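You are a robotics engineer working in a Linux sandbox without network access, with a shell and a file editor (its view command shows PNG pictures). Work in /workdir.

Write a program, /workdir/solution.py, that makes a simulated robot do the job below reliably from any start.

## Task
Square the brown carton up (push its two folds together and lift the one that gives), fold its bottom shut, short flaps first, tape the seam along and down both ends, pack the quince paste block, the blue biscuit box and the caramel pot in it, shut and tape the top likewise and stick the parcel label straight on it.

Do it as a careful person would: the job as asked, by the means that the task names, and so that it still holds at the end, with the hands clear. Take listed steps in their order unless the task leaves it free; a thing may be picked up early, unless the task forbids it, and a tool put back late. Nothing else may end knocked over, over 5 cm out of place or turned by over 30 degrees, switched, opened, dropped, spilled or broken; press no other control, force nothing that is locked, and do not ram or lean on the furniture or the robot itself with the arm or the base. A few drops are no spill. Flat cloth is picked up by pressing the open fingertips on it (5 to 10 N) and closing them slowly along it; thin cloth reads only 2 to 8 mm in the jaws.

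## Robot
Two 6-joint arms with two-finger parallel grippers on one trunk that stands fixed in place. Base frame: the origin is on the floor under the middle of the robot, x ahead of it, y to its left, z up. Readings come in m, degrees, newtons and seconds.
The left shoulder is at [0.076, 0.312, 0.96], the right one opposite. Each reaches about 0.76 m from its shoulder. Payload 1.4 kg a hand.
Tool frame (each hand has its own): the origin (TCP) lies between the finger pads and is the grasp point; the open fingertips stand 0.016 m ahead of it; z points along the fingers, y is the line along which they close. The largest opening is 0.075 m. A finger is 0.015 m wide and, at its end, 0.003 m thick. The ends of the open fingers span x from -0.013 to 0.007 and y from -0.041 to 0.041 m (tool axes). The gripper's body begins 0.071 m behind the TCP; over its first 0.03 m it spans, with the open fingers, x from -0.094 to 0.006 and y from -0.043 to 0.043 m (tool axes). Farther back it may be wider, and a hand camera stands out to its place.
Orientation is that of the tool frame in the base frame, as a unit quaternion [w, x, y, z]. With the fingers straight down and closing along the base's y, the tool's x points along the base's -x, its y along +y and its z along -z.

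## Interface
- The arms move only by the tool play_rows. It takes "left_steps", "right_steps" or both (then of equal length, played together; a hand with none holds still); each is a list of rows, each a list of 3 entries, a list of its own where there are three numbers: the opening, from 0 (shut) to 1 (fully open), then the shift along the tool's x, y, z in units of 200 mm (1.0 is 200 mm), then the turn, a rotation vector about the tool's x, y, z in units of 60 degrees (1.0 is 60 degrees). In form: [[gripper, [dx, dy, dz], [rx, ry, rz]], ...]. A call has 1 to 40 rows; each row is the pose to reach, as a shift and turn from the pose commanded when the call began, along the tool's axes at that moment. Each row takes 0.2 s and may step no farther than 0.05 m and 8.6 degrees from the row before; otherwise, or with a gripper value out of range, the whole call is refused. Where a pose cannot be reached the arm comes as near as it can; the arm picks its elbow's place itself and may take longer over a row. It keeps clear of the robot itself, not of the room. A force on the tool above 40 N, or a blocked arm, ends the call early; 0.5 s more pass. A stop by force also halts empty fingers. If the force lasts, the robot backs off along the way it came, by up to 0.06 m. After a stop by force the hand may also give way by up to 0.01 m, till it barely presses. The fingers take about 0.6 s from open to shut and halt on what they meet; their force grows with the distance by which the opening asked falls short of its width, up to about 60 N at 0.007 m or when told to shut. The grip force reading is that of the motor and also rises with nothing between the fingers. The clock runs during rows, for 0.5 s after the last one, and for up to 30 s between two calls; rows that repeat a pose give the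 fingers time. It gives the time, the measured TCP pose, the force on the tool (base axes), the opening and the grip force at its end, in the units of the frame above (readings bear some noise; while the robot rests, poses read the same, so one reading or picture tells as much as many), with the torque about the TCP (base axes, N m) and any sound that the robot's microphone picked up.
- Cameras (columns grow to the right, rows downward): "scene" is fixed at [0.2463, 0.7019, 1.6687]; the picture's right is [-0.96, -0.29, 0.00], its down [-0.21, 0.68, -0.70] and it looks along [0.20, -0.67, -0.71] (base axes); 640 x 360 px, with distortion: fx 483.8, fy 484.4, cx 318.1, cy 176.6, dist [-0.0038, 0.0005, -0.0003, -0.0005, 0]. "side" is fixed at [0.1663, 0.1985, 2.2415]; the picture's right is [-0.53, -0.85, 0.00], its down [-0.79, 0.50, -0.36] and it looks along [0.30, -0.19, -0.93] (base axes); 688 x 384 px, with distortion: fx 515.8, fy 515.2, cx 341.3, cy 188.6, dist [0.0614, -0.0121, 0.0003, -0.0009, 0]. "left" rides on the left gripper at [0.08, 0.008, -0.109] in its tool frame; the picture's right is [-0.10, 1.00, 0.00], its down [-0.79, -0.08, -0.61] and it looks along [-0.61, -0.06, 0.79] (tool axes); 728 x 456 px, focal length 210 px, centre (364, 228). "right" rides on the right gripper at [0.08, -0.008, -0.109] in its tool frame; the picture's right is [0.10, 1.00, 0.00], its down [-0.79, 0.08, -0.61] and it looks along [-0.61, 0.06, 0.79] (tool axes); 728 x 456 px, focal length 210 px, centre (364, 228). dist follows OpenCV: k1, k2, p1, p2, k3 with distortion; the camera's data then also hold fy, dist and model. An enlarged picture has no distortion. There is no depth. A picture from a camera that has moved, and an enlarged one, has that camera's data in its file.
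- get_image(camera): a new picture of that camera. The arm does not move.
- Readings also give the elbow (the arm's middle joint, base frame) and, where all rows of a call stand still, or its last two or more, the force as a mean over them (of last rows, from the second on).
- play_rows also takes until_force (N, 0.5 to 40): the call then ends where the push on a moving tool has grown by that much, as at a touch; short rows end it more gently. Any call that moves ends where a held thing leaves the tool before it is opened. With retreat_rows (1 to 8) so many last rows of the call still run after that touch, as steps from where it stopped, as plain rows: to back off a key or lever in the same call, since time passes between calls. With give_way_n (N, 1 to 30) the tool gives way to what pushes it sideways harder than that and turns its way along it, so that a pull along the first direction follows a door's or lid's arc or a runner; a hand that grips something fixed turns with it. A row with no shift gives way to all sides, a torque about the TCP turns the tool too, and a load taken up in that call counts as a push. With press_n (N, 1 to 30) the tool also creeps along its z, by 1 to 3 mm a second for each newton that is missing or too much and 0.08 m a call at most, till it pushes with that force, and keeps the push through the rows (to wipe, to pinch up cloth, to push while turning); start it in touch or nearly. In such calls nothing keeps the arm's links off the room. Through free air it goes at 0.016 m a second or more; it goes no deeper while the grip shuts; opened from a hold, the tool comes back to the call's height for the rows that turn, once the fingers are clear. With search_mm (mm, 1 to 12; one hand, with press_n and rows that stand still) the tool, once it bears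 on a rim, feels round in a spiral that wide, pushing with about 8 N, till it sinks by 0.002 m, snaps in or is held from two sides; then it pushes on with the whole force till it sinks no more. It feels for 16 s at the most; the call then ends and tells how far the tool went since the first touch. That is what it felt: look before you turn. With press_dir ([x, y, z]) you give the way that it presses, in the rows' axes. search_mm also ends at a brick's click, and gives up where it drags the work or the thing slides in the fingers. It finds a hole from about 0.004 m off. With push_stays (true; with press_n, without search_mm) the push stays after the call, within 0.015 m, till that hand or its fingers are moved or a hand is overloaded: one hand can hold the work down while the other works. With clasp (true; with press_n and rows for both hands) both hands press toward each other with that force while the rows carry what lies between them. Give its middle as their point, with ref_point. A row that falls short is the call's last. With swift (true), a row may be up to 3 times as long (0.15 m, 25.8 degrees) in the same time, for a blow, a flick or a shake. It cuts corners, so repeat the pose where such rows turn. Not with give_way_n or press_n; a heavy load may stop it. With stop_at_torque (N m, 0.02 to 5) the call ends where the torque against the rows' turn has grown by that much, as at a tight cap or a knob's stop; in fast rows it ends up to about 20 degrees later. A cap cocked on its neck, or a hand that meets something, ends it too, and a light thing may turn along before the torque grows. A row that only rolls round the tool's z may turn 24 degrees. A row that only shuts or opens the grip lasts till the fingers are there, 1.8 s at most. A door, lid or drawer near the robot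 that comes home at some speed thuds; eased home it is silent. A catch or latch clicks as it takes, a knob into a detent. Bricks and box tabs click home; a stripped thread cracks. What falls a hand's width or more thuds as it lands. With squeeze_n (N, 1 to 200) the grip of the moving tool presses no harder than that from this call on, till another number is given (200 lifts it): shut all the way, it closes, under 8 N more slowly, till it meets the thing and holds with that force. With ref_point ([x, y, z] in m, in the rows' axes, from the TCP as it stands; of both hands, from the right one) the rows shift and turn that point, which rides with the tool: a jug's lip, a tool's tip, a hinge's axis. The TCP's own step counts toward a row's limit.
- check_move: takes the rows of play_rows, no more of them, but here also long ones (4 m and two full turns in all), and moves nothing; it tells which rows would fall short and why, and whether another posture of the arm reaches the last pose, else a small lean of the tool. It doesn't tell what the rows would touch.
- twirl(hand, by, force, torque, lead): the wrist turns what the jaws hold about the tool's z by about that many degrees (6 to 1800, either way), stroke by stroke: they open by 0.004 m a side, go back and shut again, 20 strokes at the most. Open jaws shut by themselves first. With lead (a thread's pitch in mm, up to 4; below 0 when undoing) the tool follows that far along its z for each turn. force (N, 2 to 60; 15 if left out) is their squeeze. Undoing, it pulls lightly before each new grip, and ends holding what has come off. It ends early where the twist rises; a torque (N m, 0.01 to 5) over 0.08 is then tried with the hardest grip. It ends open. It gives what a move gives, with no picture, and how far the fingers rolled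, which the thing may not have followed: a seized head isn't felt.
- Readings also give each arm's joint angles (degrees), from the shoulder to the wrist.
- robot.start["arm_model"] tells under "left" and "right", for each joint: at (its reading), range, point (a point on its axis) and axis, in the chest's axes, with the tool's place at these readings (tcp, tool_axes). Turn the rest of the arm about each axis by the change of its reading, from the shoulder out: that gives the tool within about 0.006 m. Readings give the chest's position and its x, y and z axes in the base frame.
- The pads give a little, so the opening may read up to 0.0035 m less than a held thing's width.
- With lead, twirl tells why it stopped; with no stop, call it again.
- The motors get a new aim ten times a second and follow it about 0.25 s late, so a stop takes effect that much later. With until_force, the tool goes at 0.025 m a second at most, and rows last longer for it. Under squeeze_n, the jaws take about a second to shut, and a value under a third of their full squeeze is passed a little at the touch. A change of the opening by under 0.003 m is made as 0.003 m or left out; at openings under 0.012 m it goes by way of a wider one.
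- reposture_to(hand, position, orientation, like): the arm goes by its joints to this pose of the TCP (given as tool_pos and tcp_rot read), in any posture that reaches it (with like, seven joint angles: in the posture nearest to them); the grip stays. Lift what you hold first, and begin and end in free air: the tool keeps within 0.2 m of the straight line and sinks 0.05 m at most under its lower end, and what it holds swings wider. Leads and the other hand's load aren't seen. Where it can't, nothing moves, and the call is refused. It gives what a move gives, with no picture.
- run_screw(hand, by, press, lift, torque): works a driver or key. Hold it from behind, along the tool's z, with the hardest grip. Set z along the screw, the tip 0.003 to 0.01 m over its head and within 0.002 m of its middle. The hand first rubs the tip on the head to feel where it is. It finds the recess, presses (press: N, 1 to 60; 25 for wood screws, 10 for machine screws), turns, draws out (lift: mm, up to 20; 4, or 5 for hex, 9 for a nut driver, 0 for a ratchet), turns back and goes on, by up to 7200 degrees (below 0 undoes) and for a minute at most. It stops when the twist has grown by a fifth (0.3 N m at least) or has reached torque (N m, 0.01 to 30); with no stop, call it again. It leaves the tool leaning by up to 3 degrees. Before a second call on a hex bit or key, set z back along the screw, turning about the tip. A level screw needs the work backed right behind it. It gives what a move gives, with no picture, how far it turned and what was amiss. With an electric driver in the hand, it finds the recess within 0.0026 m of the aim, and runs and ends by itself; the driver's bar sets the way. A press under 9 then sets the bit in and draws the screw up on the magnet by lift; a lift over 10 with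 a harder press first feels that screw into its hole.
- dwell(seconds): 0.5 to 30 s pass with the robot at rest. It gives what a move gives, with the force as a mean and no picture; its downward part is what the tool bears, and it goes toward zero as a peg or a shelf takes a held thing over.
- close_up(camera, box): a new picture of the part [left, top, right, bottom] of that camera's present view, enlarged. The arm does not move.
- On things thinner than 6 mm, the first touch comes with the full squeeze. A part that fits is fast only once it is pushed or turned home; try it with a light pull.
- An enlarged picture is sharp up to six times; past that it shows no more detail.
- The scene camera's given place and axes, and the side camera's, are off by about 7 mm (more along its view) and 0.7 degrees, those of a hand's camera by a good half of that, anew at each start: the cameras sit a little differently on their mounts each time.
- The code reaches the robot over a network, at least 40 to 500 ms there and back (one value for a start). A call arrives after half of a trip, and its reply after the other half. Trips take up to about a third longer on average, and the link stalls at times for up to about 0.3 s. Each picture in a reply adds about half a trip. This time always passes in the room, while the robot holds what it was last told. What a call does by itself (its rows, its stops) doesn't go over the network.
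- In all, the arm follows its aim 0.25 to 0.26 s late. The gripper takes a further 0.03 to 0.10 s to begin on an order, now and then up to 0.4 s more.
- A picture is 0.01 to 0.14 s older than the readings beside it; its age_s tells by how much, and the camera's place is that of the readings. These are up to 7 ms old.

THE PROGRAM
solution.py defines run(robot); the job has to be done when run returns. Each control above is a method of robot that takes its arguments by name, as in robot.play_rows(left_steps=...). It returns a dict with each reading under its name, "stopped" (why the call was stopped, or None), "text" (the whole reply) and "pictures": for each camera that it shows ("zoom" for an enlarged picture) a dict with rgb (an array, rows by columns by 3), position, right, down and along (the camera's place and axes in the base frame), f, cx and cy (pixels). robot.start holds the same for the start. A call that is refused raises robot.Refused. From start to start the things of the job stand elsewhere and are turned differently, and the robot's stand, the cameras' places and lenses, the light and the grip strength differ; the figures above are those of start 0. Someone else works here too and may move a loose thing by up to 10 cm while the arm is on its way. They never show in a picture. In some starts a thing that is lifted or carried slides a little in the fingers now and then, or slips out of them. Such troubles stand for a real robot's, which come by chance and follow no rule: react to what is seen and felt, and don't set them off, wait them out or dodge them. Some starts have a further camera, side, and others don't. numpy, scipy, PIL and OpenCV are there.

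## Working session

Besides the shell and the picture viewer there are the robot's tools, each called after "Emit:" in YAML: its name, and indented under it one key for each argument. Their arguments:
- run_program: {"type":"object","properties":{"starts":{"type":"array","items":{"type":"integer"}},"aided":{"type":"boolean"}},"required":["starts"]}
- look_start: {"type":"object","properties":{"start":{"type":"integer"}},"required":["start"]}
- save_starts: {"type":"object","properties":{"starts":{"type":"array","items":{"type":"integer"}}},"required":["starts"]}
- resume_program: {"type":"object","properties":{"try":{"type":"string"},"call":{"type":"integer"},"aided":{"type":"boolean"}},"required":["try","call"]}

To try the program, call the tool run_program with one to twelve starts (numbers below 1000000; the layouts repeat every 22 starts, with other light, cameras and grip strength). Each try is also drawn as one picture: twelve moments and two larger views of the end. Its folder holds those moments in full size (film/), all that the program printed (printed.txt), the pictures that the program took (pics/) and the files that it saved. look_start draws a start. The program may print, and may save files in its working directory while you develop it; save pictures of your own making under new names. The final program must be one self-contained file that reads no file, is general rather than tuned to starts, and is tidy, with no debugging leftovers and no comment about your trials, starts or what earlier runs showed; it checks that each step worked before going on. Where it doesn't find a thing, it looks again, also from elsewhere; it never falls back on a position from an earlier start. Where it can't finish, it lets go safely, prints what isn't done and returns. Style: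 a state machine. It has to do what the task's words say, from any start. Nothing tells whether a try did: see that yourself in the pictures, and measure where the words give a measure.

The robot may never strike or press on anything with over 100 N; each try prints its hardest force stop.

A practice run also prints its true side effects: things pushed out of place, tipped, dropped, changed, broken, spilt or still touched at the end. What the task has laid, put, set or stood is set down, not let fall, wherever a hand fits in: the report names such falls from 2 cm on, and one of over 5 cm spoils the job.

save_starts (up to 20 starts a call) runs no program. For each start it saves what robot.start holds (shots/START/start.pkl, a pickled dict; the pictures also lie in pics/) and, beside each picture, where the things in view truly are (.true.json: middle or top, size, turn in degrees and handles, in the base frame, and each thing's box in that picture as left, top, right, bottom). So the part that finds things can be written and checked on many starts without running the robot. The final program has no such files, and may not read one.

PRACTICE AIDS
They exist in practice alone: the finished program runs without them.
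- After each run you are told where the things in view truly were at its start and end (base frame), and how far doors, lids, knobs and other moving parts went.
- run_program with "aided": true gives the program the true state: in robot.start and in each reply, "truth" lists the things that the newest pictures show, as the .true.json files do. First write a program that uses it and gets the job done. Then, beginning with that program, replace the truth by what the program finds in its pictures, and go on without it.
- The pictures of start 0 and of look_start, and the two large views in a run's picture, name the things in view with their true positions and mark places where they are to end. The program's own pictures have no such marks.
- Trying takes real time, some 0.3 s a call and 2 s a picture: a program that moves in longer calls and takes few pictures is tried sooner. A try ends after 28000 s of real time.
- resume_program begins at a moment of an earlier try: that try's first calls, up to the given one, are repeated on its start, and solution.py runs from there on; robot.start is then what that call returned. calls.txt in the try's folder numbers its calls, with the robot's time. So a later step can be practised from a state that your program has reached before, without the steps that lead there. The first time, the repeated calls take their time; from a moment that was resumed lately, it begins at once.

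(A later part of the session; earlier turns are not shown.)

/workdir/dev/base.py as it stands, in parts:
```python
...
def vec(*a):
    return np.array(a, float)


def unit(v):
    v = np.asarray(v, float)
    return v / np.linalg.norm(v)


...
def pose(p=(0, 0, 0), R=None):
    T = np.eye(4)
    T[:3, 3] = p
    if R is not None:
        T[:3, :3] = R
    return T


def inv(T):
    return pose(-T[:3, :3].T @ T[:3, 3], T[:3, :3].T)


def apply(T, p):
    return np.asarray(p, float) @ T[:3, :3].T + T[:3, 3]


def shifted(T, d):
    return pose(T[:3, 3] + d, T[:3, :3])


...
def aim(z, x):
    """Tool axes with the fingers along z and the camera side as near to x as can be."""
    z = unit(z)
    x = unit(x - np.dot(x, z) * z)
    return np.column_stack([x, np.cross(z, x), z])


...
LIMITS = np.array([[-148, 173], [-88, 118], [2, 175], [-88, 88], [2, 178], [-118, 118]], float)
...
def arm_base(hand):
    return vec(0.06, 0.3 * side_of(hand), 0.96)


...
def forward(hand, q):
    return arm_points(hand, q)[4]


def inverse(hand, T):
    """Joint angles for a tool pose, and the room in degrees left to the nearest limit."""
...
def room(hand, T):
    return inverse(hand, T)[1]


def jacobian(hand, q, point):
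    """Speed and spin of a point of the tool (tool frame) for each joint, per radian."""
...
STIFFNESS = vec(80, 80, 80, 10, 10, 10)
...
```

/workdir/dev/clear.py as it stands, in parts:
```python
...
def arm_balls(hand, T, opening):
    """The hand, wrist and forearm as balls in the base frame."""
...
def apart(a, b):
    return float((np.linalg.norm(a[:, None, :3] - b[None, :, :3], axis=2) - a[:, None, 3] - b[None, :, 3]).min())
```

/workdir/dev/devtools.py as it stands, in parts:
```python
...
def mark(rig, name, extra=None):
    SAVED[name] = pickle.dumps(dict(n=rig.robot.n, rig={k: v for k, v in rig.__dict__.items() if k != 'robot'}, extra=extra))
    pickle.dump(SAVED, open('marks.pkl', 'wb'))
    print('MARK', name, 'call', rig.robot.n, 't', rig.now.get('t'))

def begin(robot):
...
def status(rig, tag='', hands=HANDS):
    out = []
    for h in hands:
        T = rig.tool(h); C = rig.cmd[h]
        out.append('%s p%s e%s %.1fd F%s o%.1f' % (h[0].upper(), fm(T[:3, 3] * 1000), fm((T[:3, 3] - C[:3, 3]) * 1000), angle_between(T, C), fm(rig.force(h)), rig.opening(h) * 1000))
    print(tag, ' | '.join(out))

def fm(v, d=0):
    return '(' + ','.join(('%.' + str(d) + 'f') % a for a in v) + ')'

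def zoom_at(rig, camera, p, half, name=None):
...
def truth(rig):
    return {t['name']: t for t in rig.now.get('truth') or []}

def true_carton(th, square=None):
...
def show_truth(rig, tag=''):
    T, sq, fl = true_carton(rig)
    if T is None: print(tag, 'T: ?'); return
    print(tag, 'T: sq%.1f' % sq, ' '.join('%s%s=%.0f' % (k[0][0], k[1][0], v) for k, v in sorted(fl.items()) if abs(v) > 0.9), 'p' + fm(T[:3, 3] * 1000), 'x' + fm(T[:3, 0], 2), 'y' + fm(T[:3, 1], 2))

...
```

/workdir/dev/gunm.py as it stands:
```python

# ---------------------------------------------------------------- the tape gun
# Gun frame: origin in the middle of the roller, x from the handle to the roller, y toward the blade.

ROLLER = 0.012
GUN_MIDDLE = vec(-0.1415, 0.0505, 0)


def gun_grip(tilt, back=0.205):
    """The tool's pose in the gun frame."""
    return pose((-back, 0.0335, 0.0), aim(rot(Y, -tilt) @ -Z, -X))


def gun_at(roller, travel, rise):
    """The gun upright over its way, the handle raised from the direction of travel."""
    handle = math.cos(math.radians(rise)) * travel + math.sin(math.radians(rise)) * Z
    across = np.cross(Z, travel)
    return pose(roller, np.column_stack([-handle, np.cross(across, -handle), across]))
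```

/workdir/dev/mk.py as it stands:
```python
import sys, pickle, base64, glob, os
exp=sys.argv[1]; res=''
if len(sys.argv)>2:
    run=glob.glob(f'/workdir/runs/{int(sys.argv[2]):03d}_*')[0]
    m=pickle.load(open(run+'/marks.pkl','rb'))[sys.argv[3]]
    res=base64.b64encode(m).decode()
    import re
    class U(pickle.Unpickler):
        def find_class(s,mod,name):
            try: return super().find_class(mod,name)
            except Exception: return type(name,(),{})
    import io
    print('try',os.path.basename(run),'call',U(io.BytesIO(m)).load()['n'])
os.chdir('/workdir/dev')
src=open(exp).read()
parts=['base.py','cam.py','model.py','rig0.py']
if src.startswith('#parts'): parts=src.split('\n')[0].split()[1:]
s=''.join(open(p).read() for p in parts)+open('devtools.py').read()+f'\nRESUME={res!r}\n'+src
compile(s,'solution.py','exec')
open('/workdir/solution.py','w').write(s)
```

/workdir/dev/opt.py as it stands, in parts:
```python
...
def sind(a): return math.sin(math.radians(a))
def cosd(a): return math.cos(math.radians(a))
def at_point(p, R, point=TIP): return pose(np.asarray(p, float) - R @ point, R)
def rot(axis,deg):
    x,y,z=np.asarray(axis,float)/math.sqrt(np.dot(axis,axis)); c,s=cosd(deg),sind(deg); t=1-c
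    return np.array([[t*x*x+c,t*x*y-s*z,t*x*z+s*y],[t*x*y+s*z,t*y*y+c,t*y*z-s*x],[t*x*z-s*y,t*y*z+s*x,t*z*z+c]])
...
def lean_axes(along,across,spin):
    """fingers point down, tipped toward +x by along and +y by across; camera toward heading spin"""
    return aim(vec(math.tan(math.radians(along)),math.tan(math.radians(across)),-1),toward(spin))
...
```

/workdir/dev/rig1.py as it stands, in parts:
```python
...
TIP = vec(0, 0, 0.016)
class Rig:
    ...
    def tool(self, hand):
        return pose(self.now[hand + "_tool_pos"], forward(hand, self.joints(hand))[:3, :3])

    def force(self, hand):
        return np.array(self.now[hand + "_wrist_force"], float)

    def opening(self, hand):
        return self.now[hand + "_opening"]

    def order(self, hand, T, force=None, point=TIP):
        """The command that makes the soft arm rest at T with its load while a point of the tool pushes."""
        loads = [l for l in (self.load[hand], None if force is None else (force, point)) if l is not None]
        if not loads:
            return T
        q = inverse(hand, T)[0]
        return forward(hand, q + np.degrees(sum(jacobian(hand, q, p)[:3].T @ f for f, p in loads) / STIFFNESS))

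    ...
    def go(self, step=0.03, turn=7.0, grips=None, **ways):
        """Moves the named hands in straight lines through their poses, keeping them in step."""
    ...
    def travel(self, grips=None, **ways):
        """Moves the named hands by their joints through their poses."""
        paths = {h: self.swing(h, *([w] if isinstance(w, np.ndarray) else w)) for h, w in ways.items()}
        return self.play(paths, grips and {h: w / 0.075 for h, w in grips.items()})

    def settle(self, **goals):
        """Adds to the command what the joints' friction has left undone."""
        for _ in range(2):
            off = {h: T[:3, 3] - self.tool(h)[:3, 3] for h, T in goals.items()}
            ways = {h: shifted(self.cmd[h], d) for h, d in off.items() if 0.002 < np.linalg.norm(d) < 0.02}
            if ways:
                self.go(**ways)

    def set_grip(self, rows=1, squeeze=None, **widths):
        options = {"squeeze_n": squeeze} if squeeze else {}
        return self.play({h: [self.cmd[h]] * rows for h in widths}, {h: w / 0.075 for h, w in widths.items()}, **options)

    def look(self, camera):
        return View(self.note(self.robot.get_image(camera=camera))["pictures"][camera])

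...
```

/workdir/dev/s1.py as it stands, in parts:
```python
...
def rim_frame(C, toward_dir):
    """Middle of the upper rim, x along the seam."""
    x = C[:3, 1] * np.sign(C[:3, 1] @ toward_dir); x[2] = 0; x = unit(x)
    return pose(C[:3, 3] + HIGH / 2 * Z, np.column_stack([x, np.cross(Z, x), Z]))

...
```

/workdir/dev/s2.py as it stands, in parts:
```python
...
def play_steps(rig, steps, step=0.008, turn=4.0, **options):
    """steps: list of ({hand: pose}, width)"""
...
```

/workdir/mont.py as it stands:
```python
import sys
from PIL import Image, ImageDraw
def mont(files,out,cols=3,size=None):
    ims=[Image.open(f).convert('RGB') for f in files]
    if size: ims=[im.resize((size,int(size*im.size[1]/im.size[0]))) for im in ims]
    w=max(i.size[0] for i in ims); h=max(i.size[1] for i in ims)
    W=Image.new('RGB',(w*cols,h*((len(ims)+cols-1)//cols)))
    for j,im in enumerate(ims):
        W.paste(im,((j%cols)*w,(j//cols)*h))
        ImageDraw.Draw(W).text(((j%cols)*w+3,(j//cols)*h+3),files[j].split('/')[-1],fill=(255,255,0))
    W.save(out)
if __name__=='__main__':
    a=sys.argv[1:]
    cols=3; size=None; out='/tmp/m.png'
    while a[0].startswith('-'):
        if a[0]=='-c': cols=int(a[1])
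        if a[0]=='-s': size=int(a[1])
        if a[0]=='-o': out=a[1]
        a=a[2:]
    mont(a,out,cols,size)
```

Emit:
resume_program:
  try: "028_start13"
  call: 40
  aided: true

```text
start 13: the program ran to its end; ended at 169 s after 35 calls; force stops 0; side effects: none; picture: runs/029_start13/film.png
truly, at the start (base frame, m): brown carton middle [0.475, -0.08, 0.742], turned -90.0 degrees; quince paste block middle [0.361, 0.182, 0.758], turned -178.0 degrees; brown carton inside top [0.43, -0.08, 0.813], turned -90.0 degrees; blue biscuit box middle [0.61, 0.275, 0.761], turned -114.0 degrees; caramel pot middle [0.45, 0.358, 0.764], turned 125.0 degrees; parcel label middle [0.665, 0.11, 0.815], turned -90.0 degrees; brown carton front bottom flap middle [0.389, -0.08, 0.742], turned to 0.0 degrees (shut 90.0, open 0.0); brown carton left bottom flap middle [0.393, -0.045, 0.748], turned to 0.0 degrees (shut 90.0, open 0.0); brown carton back bottom flap middle [0.389, -0.22, 0.751], turned to 0.0 degrees (shut 90.0, open 0.0); brown carton right bottom flap middle [0.393, -0.255, 0.744], turned to -0.0 degrees (shut 90.0, open 0.0); brown carton left wall middle [0.475, -0.045, 0.748], turned to 2.0 degrees (shut 90.0, open 0.0); brown carton back wall middle [0.475, -0.22, 0.751], turned to 178.0 degrees (shut 90.0, open 0.0); brown carton right wall middle [0.475, -0.255, 0.744], turned to 2.0 degrees (shut 90.0, open 0.0); brown carton left top flap middle [0.557, -0.045, 0.748], turned to 0.0 degrees (shut 90.0, open 0.0); brown carton front top flap middle [0.561, -0.08, 0.742], turned to 0.0 degrees (shut 90.0, open 0.0); brown carton back top flap middle [0.561, -0.22, 0.751], turned to 0.0 degrees (shut 90.0, open 0.0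)
truly, at the end (base frame, m): brown carton middle [0.496, -0.138, 0.861], turned 162.0 degrees; quince paste block middle [0.361, 0.182, 0.758], turned -178.0 degrees; brown carton inside top [0.474, -0.206, 0.906], turned 162.0 degrees; blue biscuit box middle [0.61, 0.275, 0.761], turned -114.0 degrees; caramel pot middle [0.45, 0.358, 0.764], turned 125.0 degrees; parcel label middle [0.665, 0.11, 0.815], turned -90.0 degrees; brown carton back bottom flap middle [0.466, -0.25, 0.934], turned to 51.8 degrees (shut 90.0, open 0.0); brown carton front bottom flap middle [0.488, -0.165, 0.934], turned to 52.7 degrees (shut 90.0, open 0.0); brown carton left bottom flap middle [0.544, -0.231, 0.909], turned to 88.6 degrees (shut 90.0, open 0.0); brown carton right bottom flap middle [0.41, -0.184, 0.909], turned to 88.6 degrees (shut 90.0, open 0.0); brown carton back wall middle [0.457, -0.276, 0.861], turned to 87.8 degrees (shut 90.0, open 0.0); brown carton left wall middle [0.579, -0.24, 0.861], turned to 92.2 degrees (shut 90.0, open 0.0); brown carton right wall middle [0.375, -0.175, 0.861], turned to 92.2 degrees (shut 90.0, open 0.0); brown carton front top flap middle [0.496, -0.139, 0.775], turned to 1.7 degrees (shut 90.0, open 0.0); brown carton back top flap middle [0.458, -0.276, 0.775], turned to 1.4 degrees (shut 90.0, open 0.0); brown carton left top flap middle [0.579, -0.24, 0.779], turned to -0.0 degrees (shut 90.0, open 0.0)
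truly, parts that move: brown carton front bottom flap turns from 90 (shut) to 0 (open) degrees: 0 at the start, 0 to 90.3 on the way, 52.7 at the end; brown carton left bottom flap turns from 90 (shut) to 0 (open) degrees: 0 at the start, 0 to 105.3 on the way, 88.6 at the end; brown carton back bottom flap turns from 90 (shut) to 0 (open) degrees: 0 at the start, -1 to 90.3 on the way, 51.8 at the end; brown carton right bottom flap turns from 90 (shut) to 0 (open) degrees: -0 at the start, -0 to 104.4 on the way, 88.6 at the end; brown carton left wall turns from 90 (shut) to 0 (open) degrees: 2 at the start, 2 to 92.6 on the way, 92.2 at the end; brown carton back wall turns from 90 (shut) to 0 (open) degrees: 178 at the start, 87.4 to 178 on the way, 87.8 at the end; brown carton right wall turns from 90 (shut) to 0 (open) degrees: 2 at the start, 2 to 92.6 on the way, 92.2 at the end; brown carton left top flap turns from 90 (shut) to 0 (open) degrees: 0 at the start, 0 to 0 on the way, -0 at the end
lean L p(500,0,916) e(18,-8,40) 8.3d F(1,0,4) o31.7 | R p(492,-148,925) e(14,5,38) 7.9d F(2,-1,6) o30.6
 T: sq88.6 bb=35 bt=2 lb=92 rb=96 p(439,-72,861) x(-0.00,-0.00,-1.00) y(0.02,1.00,-0.00)
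pinch L p(485,-2,928) e(-2,2,-5) 1.4d F(0,-0,2) o3.0 | R p(481,-148,935) e(-1,-2,2) 0.9d F(1,-2,-0) o3.0
 T: sq87.2 bb=42 lb=83 rb=88 p(425,-70,867) x(0.08,-0.00,-1.00) y(0.01,1.00,-0.00)
left off L p(475,96,1032) e(-1,-0,-4) 0.8d F(-0,-1,-1) o20.2 | R p(481,-148,934) e(-1,-3,2) 0.7d F(-0,-1,2) o3.0
 T: sq87.3 bb=42 ft=1 lb=83 rb=88 p(424,-70,867) x(0.07,0.00,-1.00) y(0.02,1.00,0.00)
carried L p(348,199,1001) e(-2,-1,1) 0.5d F(-2,1,-1) o20.2 | R p(380,-234,936) e(-1,-10,15) 3.0d F(-2,-4,6) o3.4
 T: sq87.2 bb=42 ft=12 lb=83 rb=88 p(470,-200,865) x(-0.02,-0.09,-1.00) y(0.98,-0.19,0.00)
MARK carried call 54 t 127.4
45 L p(481,-162,975) e(23,12,22) 4.5d F(4,2,3) o0.0 | R p(377,-241,930) e(-5,-17,9) 3.5d F(-2,-4,1) o3.0
 T: sq89.2 bb=46 fb=34 ft=1 lb=86 rb=87 p(468,-214,863) x(-0.01,-0.02,-1.00) y(0.95,-0.33,0.00)
92 L p(474,-167,916) e(17,-34,73) 13.9d F(4,-4,10) o0.0 | R p(381,-234,927) e(-1,-10,7) 2.6d F(-3,-3,2) o3.0
 T: sq89.4 bb=45 fb=90 ft=9 lb=90 rb=90 p(471,-204,862) x(-0.00,-0.01,-1.00) y(0.95,-0.31,0.00)
right off L p(475,-166,916) e(18,-33,73) 13.9d F(-0,-2,8) o0.0 | R p(315,-210,1023) e(-1,-3,1) 0.4d F(0,-2,-1) o20.0
 T: sq89.5 bb=25 fb=90 ft=8 lb=90 rb=90 p(471,-203,861) x(-0.00,-0.00,-1.00) y(0.95,-0.32,0.00)
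both L p(476,-168,916) e(18,-35,73) 14.0d F(0,-2,6) o0.0 | R p(465,-237,920) e(7,14,35) 6.8d F(-3,2,6) o0.0
 T: sq92.6 bb=90 bt=1 fb=90 ft=6 lb=90 rb=90 p(472,-206,861) x(0.00,-0.00,-1.00) y(0.95,-0.31,0.00)
free T: sq92.2 bb=52 bt=1 fb=53 ft=2 lb=89 rb=89 p(474,-206,861) x(0.00,0.00,-1.00) y(0.95,-0.31,0.00)
MARK long call 75 t 168.7
```

```bash
cd /workdir/dev
cat > /tmp/o5.py <<'EOF'
exec(open('/workdir/dev/opt.py').read())
for zr in (0.9125,0.845):
  W=pose((0.474,-0.206,zr),rot(Z,-15))
  G=gun_grip(28,0.195)
  pts=[(.135,-.04,78),(.1205,-.04,78),(.1205,0,78),(.1085,.014,75),(.05,.014,62),(-.05,.014,48),(-.1085,.014,43),(-.1205,0,43),(-.1205,-.05,43),(-.1205,-.05,70)]
  print([round(room('right',W@gun_at((x,0,z),-X,r)@G)) for x,z,r in pts])
  def gunballs(S): return np.column_stack([apply(S,[(0,0,0),(-.05,.02,0),(-.109,.058,0),(-.2,.033,0),(-.25,.033,0),(-.29,.033,0)]),[.03,.035,.06,.02,.02,.02]])
  for xl in (-.07,-.04,0):
   for lean,spin in ((30,180),(45,180),(55,180)):
    L=W@at_point((xl,0,.002),lean_axes(lean,0,spin)); BL=arm_balls('left',L,.045)
    out=[]
    for x,z,r in pts[:4]:
        S=W@gun_at((x,0,z),-X,r); out.append((round(apart(BL,arm_balls('right',S@G,.022))*1000),round(apart(BL,gunballs(S))*1000)))
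    print(zr,xl,lean,round(room('left',L)),np.round(inverse('left',L)[0]),out)
EOF
python3 /tmp/o5.py
```

```text
[15, 21, 9, 19, 19, 16, 13, 11, 9, 13]
0.9125 -0.07 30 -98 [ 58.  68.  14.  75. 110.  39.] [(98, 144), (102, 129), (100, 130), (114, 112)]
0.9125 -0.07 45 20 [ 61.  54.  45.  46. 121.  37.] [(80, 172), (85, 158), (81, 154), (94, 142)]
0.9125 -0.07 55 41 [ 64.  46.  66.  25. 128.  33.] [(86, 174), (91, 160), (87, 156), (101, 144)]
0.9125 -0.04 30 -148 [ 56.  69.  14.  74. 109.  37.] [(101, 114), (89, 100), (106, 100), (91, 82)]
0.9125 -0.04 45 -11 [ 59.  67.  21.  57. 120.  34.] [(80, 143), (85, 128), (83, 125), (98, 112)]
0.9125 -0.04 55 32 [ 61.  51.  57.  27. 126.  31.] [(87, 144), (93, 130), (88, 127), (104, 114)]
0.9125 0 30 -221 [ 54.  70.  14.  72. 108.  35.] [(70, 75), (57, 62), (69, 60), (58, 42)]
0.9125 0 45 -80 [ 56.  71.  14.  58. 118.  32.] [(96, 103), (84, 89), (100, 85), (86, 73)]
0.9125 0 55 12 [ 58.  62.  37.  35. 124.  28.] [(88, 105), (95, 91), (92, 87), (108, 75)]
[21, 21, 21, 20, 19, 16, 9, 5, -5, 13]
0.845 -0.07 30 -46 [ 58.  75.  14.  68. 110.  39.] [(102, 144), (104, 129), (113, 130), (112, 112)]
0.845 -0.07 45 34 [ 61.  55.  59.  32. 121.  37.] [(104, 172), (109, 158), (114, 154), (128, 142)]
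0.845 -0.07 55 49 [ 64.  50.  74.  12. 128.  33.] [(116, 174), (124, 160), (126, 156), (140, 144)]
0.845 -0.04 30 -97 [ 56.  76.  14.  67. 109.  37.] [(101, 114), (89, 100), (106, 100), (91, 82)]
0.845 -0.04 45 21 [ 59.  62.  46.  37. 120.  34.] [(102, 143), (107, 128), (115, 125), (120, 112)]
0.845 -0.04 55 41 [ 61.  55.  66.  15. 126.  31.] [(115, 144), (120, 130), (125, 127), (140, 114)]
0.845 0 30 -170 [ 54.  77.  14.  65. 108.  35.] [(70, 75), (57, 62), (69, 60), (58, 42)]
0.845 0 45 -38 [ 56.  78.  14.  51. 118.  32.] [(96, 103), (84, 89), (100, 85), (86, 73)]
0.845 0 55 25 [ 58.  63.  50.  21. 124.  28.] [(113, 105), (104, 91), (120, 87), (108, 75)]
```

```bash
cd /workdir/dev && cat > s3.py <<'EOF'

def fetch_gun(rig, S):
    G = gun_grip(28, 0.195); P = S @ G
    rig.travel(right=[shifted(P @ pose(-0.08 * Z), 0.08 * Z), P @ pose(-0.06 * Z)], grips={'right': 0.055})
    rig.go(step=0.015, right=P); rig.settle(right=P)
    rig.set_grip(right=0, rows=2, squeeze=200); status(rig, 'grip', ['right'])
    rig.load['right'] = (4.5 * Z, apply(inv(G), (-0.115, 0.05, 0)))
    rig.go(step=0.02, right=[rig.order('right', shifted(P, dz * Z)) for dz in (0.03, 0.2)], carrying=True)
    return G

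def hold_seam(rig, W):
    R = lean_axes(52, 0, 180); corner = vec(0.006, 0, 0.016)
    def at(z, force=0): return rig.order('left', W @ at_point((-0.05, 0, z), R, corner), -force * Z, corner)
    rig.travel(left=[shifted(at(0.065), 0.05 * Z), at(0.065)], grips={'left': 0.056}); rig.settle(left=at(0.065))
    play_steps(rig, [({'left': at(z, f)}, w) for z, f, w in ((0.04, 0, 0.056), (0.025, 9, 0.05), (0.012, 14, 0.04), (0.001, 17, 0.034))])
    status(rig, 'seam', ['left']); rig.look('side'); show_truth(rig)

def gun_state(rig, W, G, tag=''):
    S = inv(W) @ rig.tool('right') @ inv(G)
    print(tag, 'roller', fm(1000 * S[:3, 3]), 'rise %.0f' % math.degrees(math.atan2(-S[2, 0], S[0, 0])), 'axis', fm(S[:3, 2], 2), 'F', fm(W[:3, :3].T @ rig.force('right')), 'o%.1f' % (1000 * rig.opening('right')))

def gun_cmd(rig, W, G, x, z, rise, fx=0, fz=0):
    return rig.order('right', W @ gun_at((x, 0, z), -X, rise) @ G, W[:3, :3] @ vec(fx, 0, fz), inv(G)[:3, 3])
EOF
cat > e18.py <<'EOF'
#parts base.py cam.py model.py gunm.py rig1.py s1.py s2.py s3.py
def run(robot):
    rig,_=begin(robot)
    C,sq,fl=true_carton(rig); W=rim_frame(C,X)
    rig.travel(left=pose((0.35,0.1,1.05),aim(-Z+0.5*X,-X)), right=pose((0.4,-0.42,1.03),aim(-Z+0.5*X,-X)))
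    G=fetch_gun(rig,pose((0.514,-0.466,0.769),rot(Z,10))@pose(-GUN_MIDDLE))
    rig.travel(right=[shifted(gun_cmd(rig,W,G,0.14,0.06,70),-0.12*Y),gun_cmd(rig,W,G,0.145,0.06,74)]); gun_state(rig,W,G,'hover')
    hold_seam(rig,W); mark(rig,'held',(W,G))
    C,sq,fl=true_carton(rig); W=rim_frame(C,X)
    def shot(n): zoom_at(rig,'scene',apply(W,(0.06,0,0)),0.09,n); print([(n,t) for n,t in truth(rig).items() if 'tape' in n and 'gun' not in n])
    rig.go(step=0.015,right=[gun_cmd(rig,W,G,0.14,0.0,80),gun_cmd(rig,W,G,0.135,-0.04,80)]); gun_state(rig,W,G,'down'); shot('a')
    rig.go(step=0.008,right=[gun_cmd(rig,W,G,0.1205,-0.04,80),gun_cmd(rig,W,G,0.1205,-0.04,80,-6)]); gun_state(rig,W,G,'wall'); shot('b'); show_truth(rig)
    mark(rig,'wall',(W,G))
    rig.go(step=0.008,right=[gun_cmd(rig,W,G,0.1205,-0.01,80,-6,2)]); gun_state(rig,W,G,'up'); shot('c'); show_truth(rig)
    rig.go(step=0.008,right=[gun_cmd(rig,W,G,0.1205,0.002,78,-6,2),gun_cmd(rig,W,G,0.117,0.010,76,-6,-2),gun_cmd(rig,W,G,0.1085,0.014,75,-4,-6),gun_cmd(rig,W,G,0.07,0.014,70,-3,-8)]); gun_state(rig,W,G,'top'); shot('d'); show_truth(rig)
    mark(rig,'top',(W,G))
EOF
python3 mk.py e18.py 29 long
```

```text
try 029_start13 call 75
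```

Emit:
resume_program:
  try: "029_start13"
  call: 75
  aided: true

```text
start 13: the program ran to its end; ended at 208 s after 21 calls; force stops 0; side effects: gal carton back bottom is still touched; gal gun is still touched; gal carton front bottom is still touched; picture: runs/030_start13/film.png
truly, at the start (base frame, m): brown carton middle [0.475, -0.08, 0.742], turned -90.0 degrees; quince paste block middle [0.361, 0.182, 0.758], turned -178.0 degrees; brown carton inside top [0.43, -0.08, 0.813], turned -90.0 degrees; blue biscuit box middle [0.61, 0.275, 0.761], turned -114.0 degrees; caramel pot middle [0.45, 0.358, 0.764], turned 125.0 degrees; parcel label middle [0.665, 0.11, 0.815], turned -90.0 degrees; brown carton front bottom flap middle [0.389, -0.08, 0.742], turned to 0.0 degrees (shut 90.0, open 0.0); brown carton left bottom flap middle [0.393, -0.045, 0.748], turned to 0.0 degrees (shut 90.0, open 0.0); brown carton back bottom flap middle [0.389, -0.22, 0.751], turned to 0.0 degrees (shut 90.0, open 0.0); brown carton right bottom flap middle [0.393, -0.255, 0.744], turned to -0.0 degrees (shut 90.0, open 0.0); brown carton left wall middle [0.475, -0.045, 0.748], turned to 2.0 degrees (shut 90.0, open 0.0); brown carton back wall middle [0.475, -0.22, 0.751], turned to 178.0 degrees (shut 90.0, open 0.0); brown carton right wall middle [0.475, -0.255, 0.744], turned to 2.0 degrees (shut 90.0, open 0.0); brown carton left top flap middle [0.557, -0.045, 0.748], turned to 0.0 degrees (shut 90.0, open 0.0); brown carton front top flap middle [0.561, -0.08, 0.742], turned to 0.0 degrees (shut 90.0, open 0.0); brown carton back top flap middle [0.561, -0.22, 0.751], turned to 0.0 degrees (shut 90.0, open 0.0)
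truly, at the end (base frame, m): brown carton middle [0.486, -0.16, 0.874], turned 158.0 degrees; quince paste block middle [0.361, 0.182, 0.758], turned -178.0 degrees; brown carton inside top [0.457, -0.231, 0.91], turned 158.0 degrees; blue biscuit box middle [0.61, 0.275, 0.761], turned -114.0 degrees; caramel pot middle [0.45, 0.358, 0.764], turned 125.0 degrees; parcel label middle [0.665, 0.11, 0.815], turned -90.0 degrees; brown carton right bottom flap middle [0.395, -0.204, 0.912], turned to 88.4 degrees (shut 90.0, open 0.0); brown carton back bottom flap middle [0.448, -0.271, 0.926], turned to 67.7 degrees (shut 90.0, open 0.0); red tape gun middle [0.548, -0.255, 1.089], turned -17.0 degrees; brown carton right wall middle [0.363, -0.188, 0.864], turned to 92.6 degrees (shut 90.0, open 0.0); brown carton front bottom flap middle [0.473, -0.189, 0.948], turned to 42.2 degrees (shut 90.0, open 0.0); brown carton back wall middle [0.44, -0.295, 0.858], turned to 87.4 degrees (shut 90.0, open 0.0); brown carton left bottom flap middle [0.526, -0.26, 0.914], turned to 89.0 degrees (shut 90.0, open 0.0); brown carton right top flap middle [0.368, -0.181, 0.782], turned to -0.0 degrees (shut 90.0, open 0.0); brown carton back top flap middle [0.448, -0.278, 0.775], turned to 15.8 degrees (shut 90.0, open 0.0); brown carton left wall middle [0.562, -0.267, 0.868], turned to 92.6 degrees (shut 90.0, open 0.0)
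truly, parts that move: brown carton front bottom flap turns from 90 (shut) to 0 (open) degrees: 0 at the start, 0 to 90.3 on the way, 42.2 at the end; brown carton left bottom flap turns from 90 (shut) to 0 (open) degrees: 0 at the start, 0 to 105.3 on the way, 89 at the end; brown carton back bottom flap turns from 90 (shut) to 0 (open) degrees: 0 at the start, -1 to 90.3 on the way, 67.7 at the end; brown carton right bottom flap turns from 90 (shut) to 0 (open) degrees: -0 at the start, -0 to 104.4 on the way, 88.4 at the end; brown carton left wall turns from 90 (shut) to 0 (open) degrees: 2 at the start, 2 to 92.6 on the way, 92.6 at the end; brown carton back wall turns from 90 (shut) to 0 (open) degrees: 178 at the start, 87.4 to 178 on the way, 87.4 at the end; brown carton right wall turns from 90 (shut) to 0 (open) degrees: 2 at the start, 2 to 92.6 on the way, 92.6 at the end; brown carton left top flap turns from 90 (shut) to 0 (open) degrees: 0 at the start, 0 to 0 on the way, -0 at the end
grip R p(466,-493,769) e(0,-2,6) 0.3d F(1,-0,3) o21.8
   [call 82 play_rows] right hand out of reach, approached as far as the arm can: row 13 (row 13: joint 4 at its end (1 is at the shoulder); short by 0.008 m and 4.0 degrees)
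hover roller (218,-178,33) rise 37 axis (0.16,-0.90,0.41) F (-2,1,-5) o21.8
seam L p(398,-204,923) e(32,-77,115) 25.5d F(-5,-0,17) o37.1
 T: sq92.0 bb=66 bt=9 fb=52 lb=89 rb=88 p(466,-217,866) x(0.03,0.09,-1.00) y(0.93,-0.36,0.00)
MARK held call 87 t 194.9
   [call 88 play_rows] right hand out of reach, approached as far as the arm can: row 2 (row 2: joint 4 at its end (1 is at the shoulder); short by 0.008 m and 2.0 degrees)
down roller (221,-130,22) rise 42 axis (0.19,-0.92,0.34) F (8,-2,-0) o21.8
[]
wall roller (122,17,-7) rise 78 axis (0.02,-1.00,-0.06) F (3,0,-4) o21.8
[]
 T: sq92.0 bb=66 bt=10 fb=52 lb=89 rb=88 p(466,-218,866) x(0.03,0.08,-1.00) y(0.93,-0.36,0.00)
MARK wall call 92 t 201.0
up roller (105,18,24) rise 80 axis (0.02,-1.00,-0.08) F (-0,1,-7) o21.8
[]
 T: sq92.6 bb=67 bt=8 fb=45 lb=89 rb=89 p(464,-216,867) x(0.04,0.10,-0.99) y(0.94,-0.34,0.00)
top roller (105,-3,20) rise 63 axis (-0.01,-1.00,0.01) F (11,2,-1) o21.9
[]
 T: sq92.6 bb=68 bt=16 fb=42 lb=89 rb=88 p(460,-226,866) x(0.06,0.09,-0.99) y(0.93,-0.37,0.02)
MARK top call 96 t 207.3
```

```bash
cd /workdir/dev && python3 - <<'EOF'
s=open('rig1.py').read()
s=s.replace("        return forward(hand, q + np.degrees(sum(jacobian(hand, q, p)[:3].T @ f for f, p in loads) / STIFFNESS))",
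"""        q = q + np.degrees(sum(jacobian(hand, q, p)[:3].T @ f for f, p in loads) / STIFFNESS)
        return forward(hand, np.clip(q, LIMITS[:, 0] + 1.5, LIMITS[:, 1] - 1.5))""")
open('rig1.py','w').write(s)
s=open('s3.py').read()
a=s.index("def hold_seam"); b=s.index("def gun_state")
s=s[:a]+'''def radial(hand, p, pitch, point=TIP):
    d = unit((p - arm_base(hand)) * (1, 1, 0))
    return at_point(p, aim(cosd(pitch) * d - sind(pitch) * Z, -Z), point)

def hold_seam(rig, W):
    corner = vec(0.006, 0, 0.016)
    def at(z, force=0): return rig.order('left', radial('left', apply(W, (-0.04, 0, z)), 52, corner), -force * Z, corner)
    rig.travel(left=[shifted(at(0.06), 0.05 * Z), at(0.06)], grips={'left': 0.066}); rig.settle(left=at(0.06))
    for z, f, w in ((0.036, 0, 0.066), (0.03, 6, 0.066), (0.02, 11, 0.062), (0.008, 15, 0.056), (0.001, 18, 0.05)):
        play_steps(rig, [({'left': at(z, f)}, w)])
        rig.look('side'); print(z, f, 'tip', fm(1000 * apply(inv(W) @ rig.tool('left'), corner)), 'F', fm(rig.force('left'))); show_truth(rig)

'''+s[b:]
open('s3.py','w').write(s)
EOF
cat > /tmp/o5.py <<'EOF'
exec(open('/workdir/dev/opt.py').read())
G=gun_grip(28,0.195); S0=pose((0.514,-0.466,0.769),rot(Z,10))@pose(-GUN_MIDDLE)
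for zr in (0.9125,0.845):
  W=pose((0.474,-0.206,zr),rot(Z,-18))
  for x,y,z,r in ((.15,-.14,-.04,78),(.15,-.14,-.04,60),(.15,-.07,-.04,78),(.15,0,-.04,78),(.15,0,-.04,72),(.15,0,.03,72)):
    print(zr,(x,y,z,r),np.round(inverse('right',W@gun_at((x,y,z),-X,r)@G)[0]))
print(np.round(inverse('right',shifted(S0@G,.1*Z))[0]))
EOF
python3 /tmp/o5.py
```

```text
0.9125 (0.15, -0.14, -0.04, 78) [-28.  66.  14. 108.  28.  68.]
0.9125 (0.15, -0.14, -0.04, 60) [-30.  36.  69.  68.  24.  64.]
0.9125 (0.15, -0.07, -0.04, 78) [-20.  65.  14.  94.  28.  85.]
0.9125 (0.15, 0, -0.04, 78) [-12.  52.  40.  67.  30. 101.]
0.9125 (0.15, 0, -0.04, 72) [-12.  40.  62.  50.  30. 101.]
0.9125 (0.15, 0, 0.03, 72) [-12.  46.  35.  71.  30. 101.]
0.845 (0.15, -0.14, -0.04, 78) [-28.  73.  14. 101.  28.  68.]
0.845 (0.15, -0.14, -0.04, 60) [-30.  39.  81.  54.  24.  64.]
0.845 (0.15, -0.07, -0.04, 78) [-20.  55.  48.  70.  28.  85.]
0.845 (0.15, 0, -0.04, 78) [-12.  50.  58.  50.  30. 101.]
0.845 (0.15, 0, -0.04, 72) [-12.  42.  74.  36.  30. 101.]
0.845 (0.15, 0, 0.03, 72) [-12.  40.  61.  51.  30. 101.]
[-29.  30.  94.  34.  73. -35.]
```

```bash
cd /workdir/dev && cat > e18.py <<'EOF'
#parts base.py cam.py model.py gunm.py rig1.py s1.py s2.py s3.py
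def run(robot):
    rig,_=begin(robot)
    C,sq,fl=true_carton(rig); W=rim_frame(C,X)
    rig.travel(left=pose((0.35,0.1,1.05),aim(-Z+0.5*X,-X)), right=pose((0.4,-0.42,1.03),aim(-Z+0.5*X,-X)))
    G=fetch_gun(rig,pose((0.514,-0.466,0.769),rot(Z,10))@pose(-GUN_MIDDLE))
    rig.travel(right=shifted(gun_cmd(rig,W,G,0.12,0.02,50),-0.15*W[:3,1])); gun_state(rig,W,G,'hover'); mark(rig,'gun',(W,G))
    hold_seam(rig,W); mark(rig,'held',(W,G))
    C,sq,fl=true_carton(rig); W=rim_frame(C,X)
    assert min(fl['front','bottom'],fl['back','bottom'])>85
    def shot(n): zoom_at(rig,'scene',apply(W,(0.06,0,0)),0.09,n); print([(n,t) for n,t in truth(rig).items() if 'tape' in n and 'gun' not in n])
    rig.go(step=0.02,right=[gun_cmd(rig,W,G,0.15,0.03,64),gun_cmd(rig,W,G,0.14,-0.04,78)]); gun_state(rig,W,G,'down'); shot('a')
    rig.go(step=0.008,right=[gun_cmd(rig,W,G,0.1205,-0.04,80),gun_cmd(rig,W,G,0.1205,-0.04,80,-6)]); gun_state(rig,W,G,'wall'); shot('b'); show_truth(rig)
    mark(rig,'wall',(W,G))
    rig.go(step=0.008,right=[gun_cmd(rig,W,G,0.1205,-0.01,80,-6,2)]); gun_state(rig,W,G,'up'); shot('c'); show_truth(rig)
    rig.go(step=0.008,right=[gun_cmd(rig,W,G,0.1205,0.002,78,-6,2),gun_cmd(rig,W,G,0.117,0.010,76,-6,-2),gun_cmd(rig,W,G,0.1085,0.014,75,-4,-6),gun_cmd(rig,W,G,0.07,0.014,70,-3,-8)]); gun_state(rig,W,G,'top'); shot('d'); show_truth(rig)
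    mark(rig,'top',(W,G))
EOF
python3 mk.py e18.py 29 long
```

```text
try 029_start13 call 75
```

Emit:
resume_program:
  try: "029_start13"
  call: 75
  aided: true

```text
start 13: the program ran to its end; ended at 212 s after 29 calls; force stops 0; side effects: gal carton back bottom is still touched; gal carton front bottom is still touched; gal gun is still touched; picture: runs/031_start13/film.png
truly, at the start (base frame, m): brown carton middle [0.475, -0.08, 0.742], turned -90.0 degrees; quince paste block middle [0.361, 0.182, 0.758], turned -178.0 degrees; brown carton inside top [0.43, -0.08, 0.813], turned -90.0 degrees; blue biscuit box middle [0.61, 0.275, 0.761], turned -114.0 degrees; caramel pot middle [0.45, 0.358, 0.764], turned 125.0 degrees; parcel label middle [0.665, 0.11, 0.815], turned -90.0 degrees; brown carton front bottom flap middle [0.389, -0.08, 0.742], turned to 0.0 degrees (shut 90.0, open 0.0); brown carton left bottom flap middle [0.393, -0.045, 0.748], turned to 0.0 degrees (shut 90.0, open 0.0); brown carton back bottom flap middle [0.389, -0.22, 0.751], turned to 0.0 degrees (shut 90.0, open 0.0); brown carton right bottom flap middle [0.393, -0.255, 0.744], turned to -0.0 degrees (shut 90.0, open 0.0); brown carton left wall middle [0.475, -0.045, 0.748], turned to 2.0 degrees (shut 90.0, open 0.0); brown carton back wall middle [0.475, -0.22, 0.751], turned to 178.0 degrees (shut 90.0, open 0.0); brown carton right wall middle [0.475, -0.255, 0.744], turned to 2.0 degrees (shut 90.0, open 0.0); brown carton left top flap middle [0.557, -0.045, 0.748], turned to 0.0 degrees (shut 90.0, open 0.0); brown carton front top flap middle [0.561, -0.08, 0.742], turned to 0.0 degrees (shut 90.0, open 0.0); brown carton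 back top flap middle [0.561, -0.22, 0.751], turned to 0.0 degrees (shut 90.0, open 0.0)
truly, at the end (base frame, m): brown carton middle [0.496, -0.14, 0.861], turned 162.0 degrees; quince paste block middle [0.361, 0.182, 0.758], turned -178.0 degrees; brown carton inside top [0.474, -0.208, 0.906], turned 162.0 degrees; blue biscuit box middle [0.61, 0.275, 0.761], turned -114.0 degrees; caramel pot middle [0.45, 0.358, 0.764], turned 125.0 degrees; parcel label middle [0.665, 0.11, 0.815], turned -90.0 degrees; brown carton right bottom flap middle [0.409, -0.185, 0.908], turned to 90.0 degrees (shut 90.0, open 0.0); brown carton front bottom flap middle [0.485, -0.174, 0.912], turned to 90.4 degrees (shut 90.0, open 0.0); brown carton back bottom flap middle [0.468, -0.244, 0.913], turned to 88.9 degrees (shut 90.0, open 0.0); red tape gun middle [0.531, -0.201, 1.074], turned 10.0 degrees; brown carton right wall middle [0.375, -0.176, 0.861], turned to 92.5 degrees (shut 90.0, open 0.0); brown carton back wall middle [0.457, -0.278, 0.861], turned to 87.6 degrees (shut 90.0, open 0.0); brown carton left bottom flap middle [0.544, -0.233, 0.908], turned to 90.0 degrees (shut 90.0, open 0.0); brown carton right top flap middle [0.375, -0.176, 0.779], turned to -0.0 degrees (shut 90.0, open 0.0); brown carton left wall middle [0.578, -0.242, 0.861], turned to 92.4 degrees (shut 90.0, open 0.0); brown carton front top flap middle [0.496, -0.14, 0.775], turned to 0.1 degrees (shut 90.0, open 0.0)
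truly, parts that move: brown carton front bottom flap turns from 90 (shut) to 0 (open) degrees: 0 at the start, 0 to 90.4 on the way, 90.4 at the end; brown carton left bottom flap turns from 90 (shut) to 0 (open) degrees: 0 at the start, 0 to 90 on the way, 90 at the end; brown carton back bottom flap turns from 90 (shut) to 0 (open) degrees: 0 at the start, 0 to 88.9 on the way, 88.9 at the end; brown carton right bottom flap turns from 90 (shut) to 0 (open) degrees: -0 at the start, -0 to 90 on the way, 90 at the end; brown carton left wall turns from 90 (shut) to 0 (open) degrees: 2 at the start, 2 to 92.4 on the way, 92.4 at the end; brown carton back wall turns from 90 (shut) to 0 (open) degrees: 178 at the start, 87.6 to 178 on the way, 87.6 at the end; brown carton right wall turns from 90 (shut) to 0 (open) degrees: 2 at the start, 2 to 92.5 on the way, 92.5 at the end; brown carton left top flap turns from 90 (shut) to 0 (open) degrees: 0 at the start, 0 to 0 on the way, -0 at the end
grip R p(466,-493,770) e(0,-2,6) 0.5d F(0,2,0) o21.8
hover roller (131,-155,34) rise 46 axis (0.03,-1.00,0.04) F (4,-3,-2) o21.4
MARK gun call 82 t 184.5
0.036 0 tip (-51,6,35) F (2,-4,1)
 T: sq92.2 bb=53 fb=54 ft=2 lb=89 rb=89 p(475,-207,861) x(-0.00,0.00,-1.00) y(0.95,-0.31,-0.00)
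0.03 6 tip (-52,6,20) F (0,-0,5)
 T: sq92.2 bb=64 fb=68 ft=2 lb=89 rb=89 p(475,-206,861) x(-0.00,-0.00,-1.00) y(0.95,-0.31,-0.00)
0.02 11 tip (-52,3,4) F (1,-2,7)
 T: sq92.2 bb=82 fb=87 ft=2 lb=89 rb=90 p(475,-206,861) x(-0.00,-0.00,-1.00) y(0.95,-0.31,0.00)
0.008 15 tip (-54,6,-2) F (-2,2,14)
 T: sq92.4 bb=87 fb=90 ft=2 lb=90 rb=90 p(475,-206,861) x(-0.00,-0.00,-1.00) y(0.95,-0.31,0.00)
0.001 18 tip (-52,6,-4) F (-3,2,17)
 T: sq92.4 bb=89 fb=90 lb=90 rb=90 p(474,-208,861) x(0.00,-0.00,-1.00) y(0.95,-0.31,0.00)
MARK held call 95 t 199.6
down roller (142,-4,-37) rise 77 axis (-0.00,-1.00,0.01) F (-2,1,-4) o21.4
[]
wall roller (117,-2,-39) rise 81 axis (-0.00,-1.00,0.01) F (12,1,-2) o21.6
[]
 T: sq92.4 bb=89 fb=90 lb=90 rb=90 p(474,-208,861) x(0.00,-0.00,-1.00) y(0.95,-0.31,0.00)
MARK wall call 100 t 205.4
up roller (60,12,7) rise 91 axis (-0.00,-1.00,-0.04) F (3,-0,-3) o21.4
[]
 T: sq92.4 bb=89 fb=90 lb=90 rb=90 p(474,-208,861) x(0.00,-0.00,-1.00) y(0.95,-0.31,0.00)
top roller (27,1,-0) rise 80 axis (-0.01,-1.00,-0.01) F (4,0,5) o21.4
[]
 T: sq92.4 bb=89 fb=90 lb=90 rb=90 p(474,-208,861) x(0.00,-0.00,-1.00) y(0.95,-0.31,0.00)
MARK top call 104 t 211.8
```

```bash
cd /workdir && python3 mont.py -c 2 -s 700 runs/031_start13/{a,b,c,d}.png
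```

```text
(no output)
```

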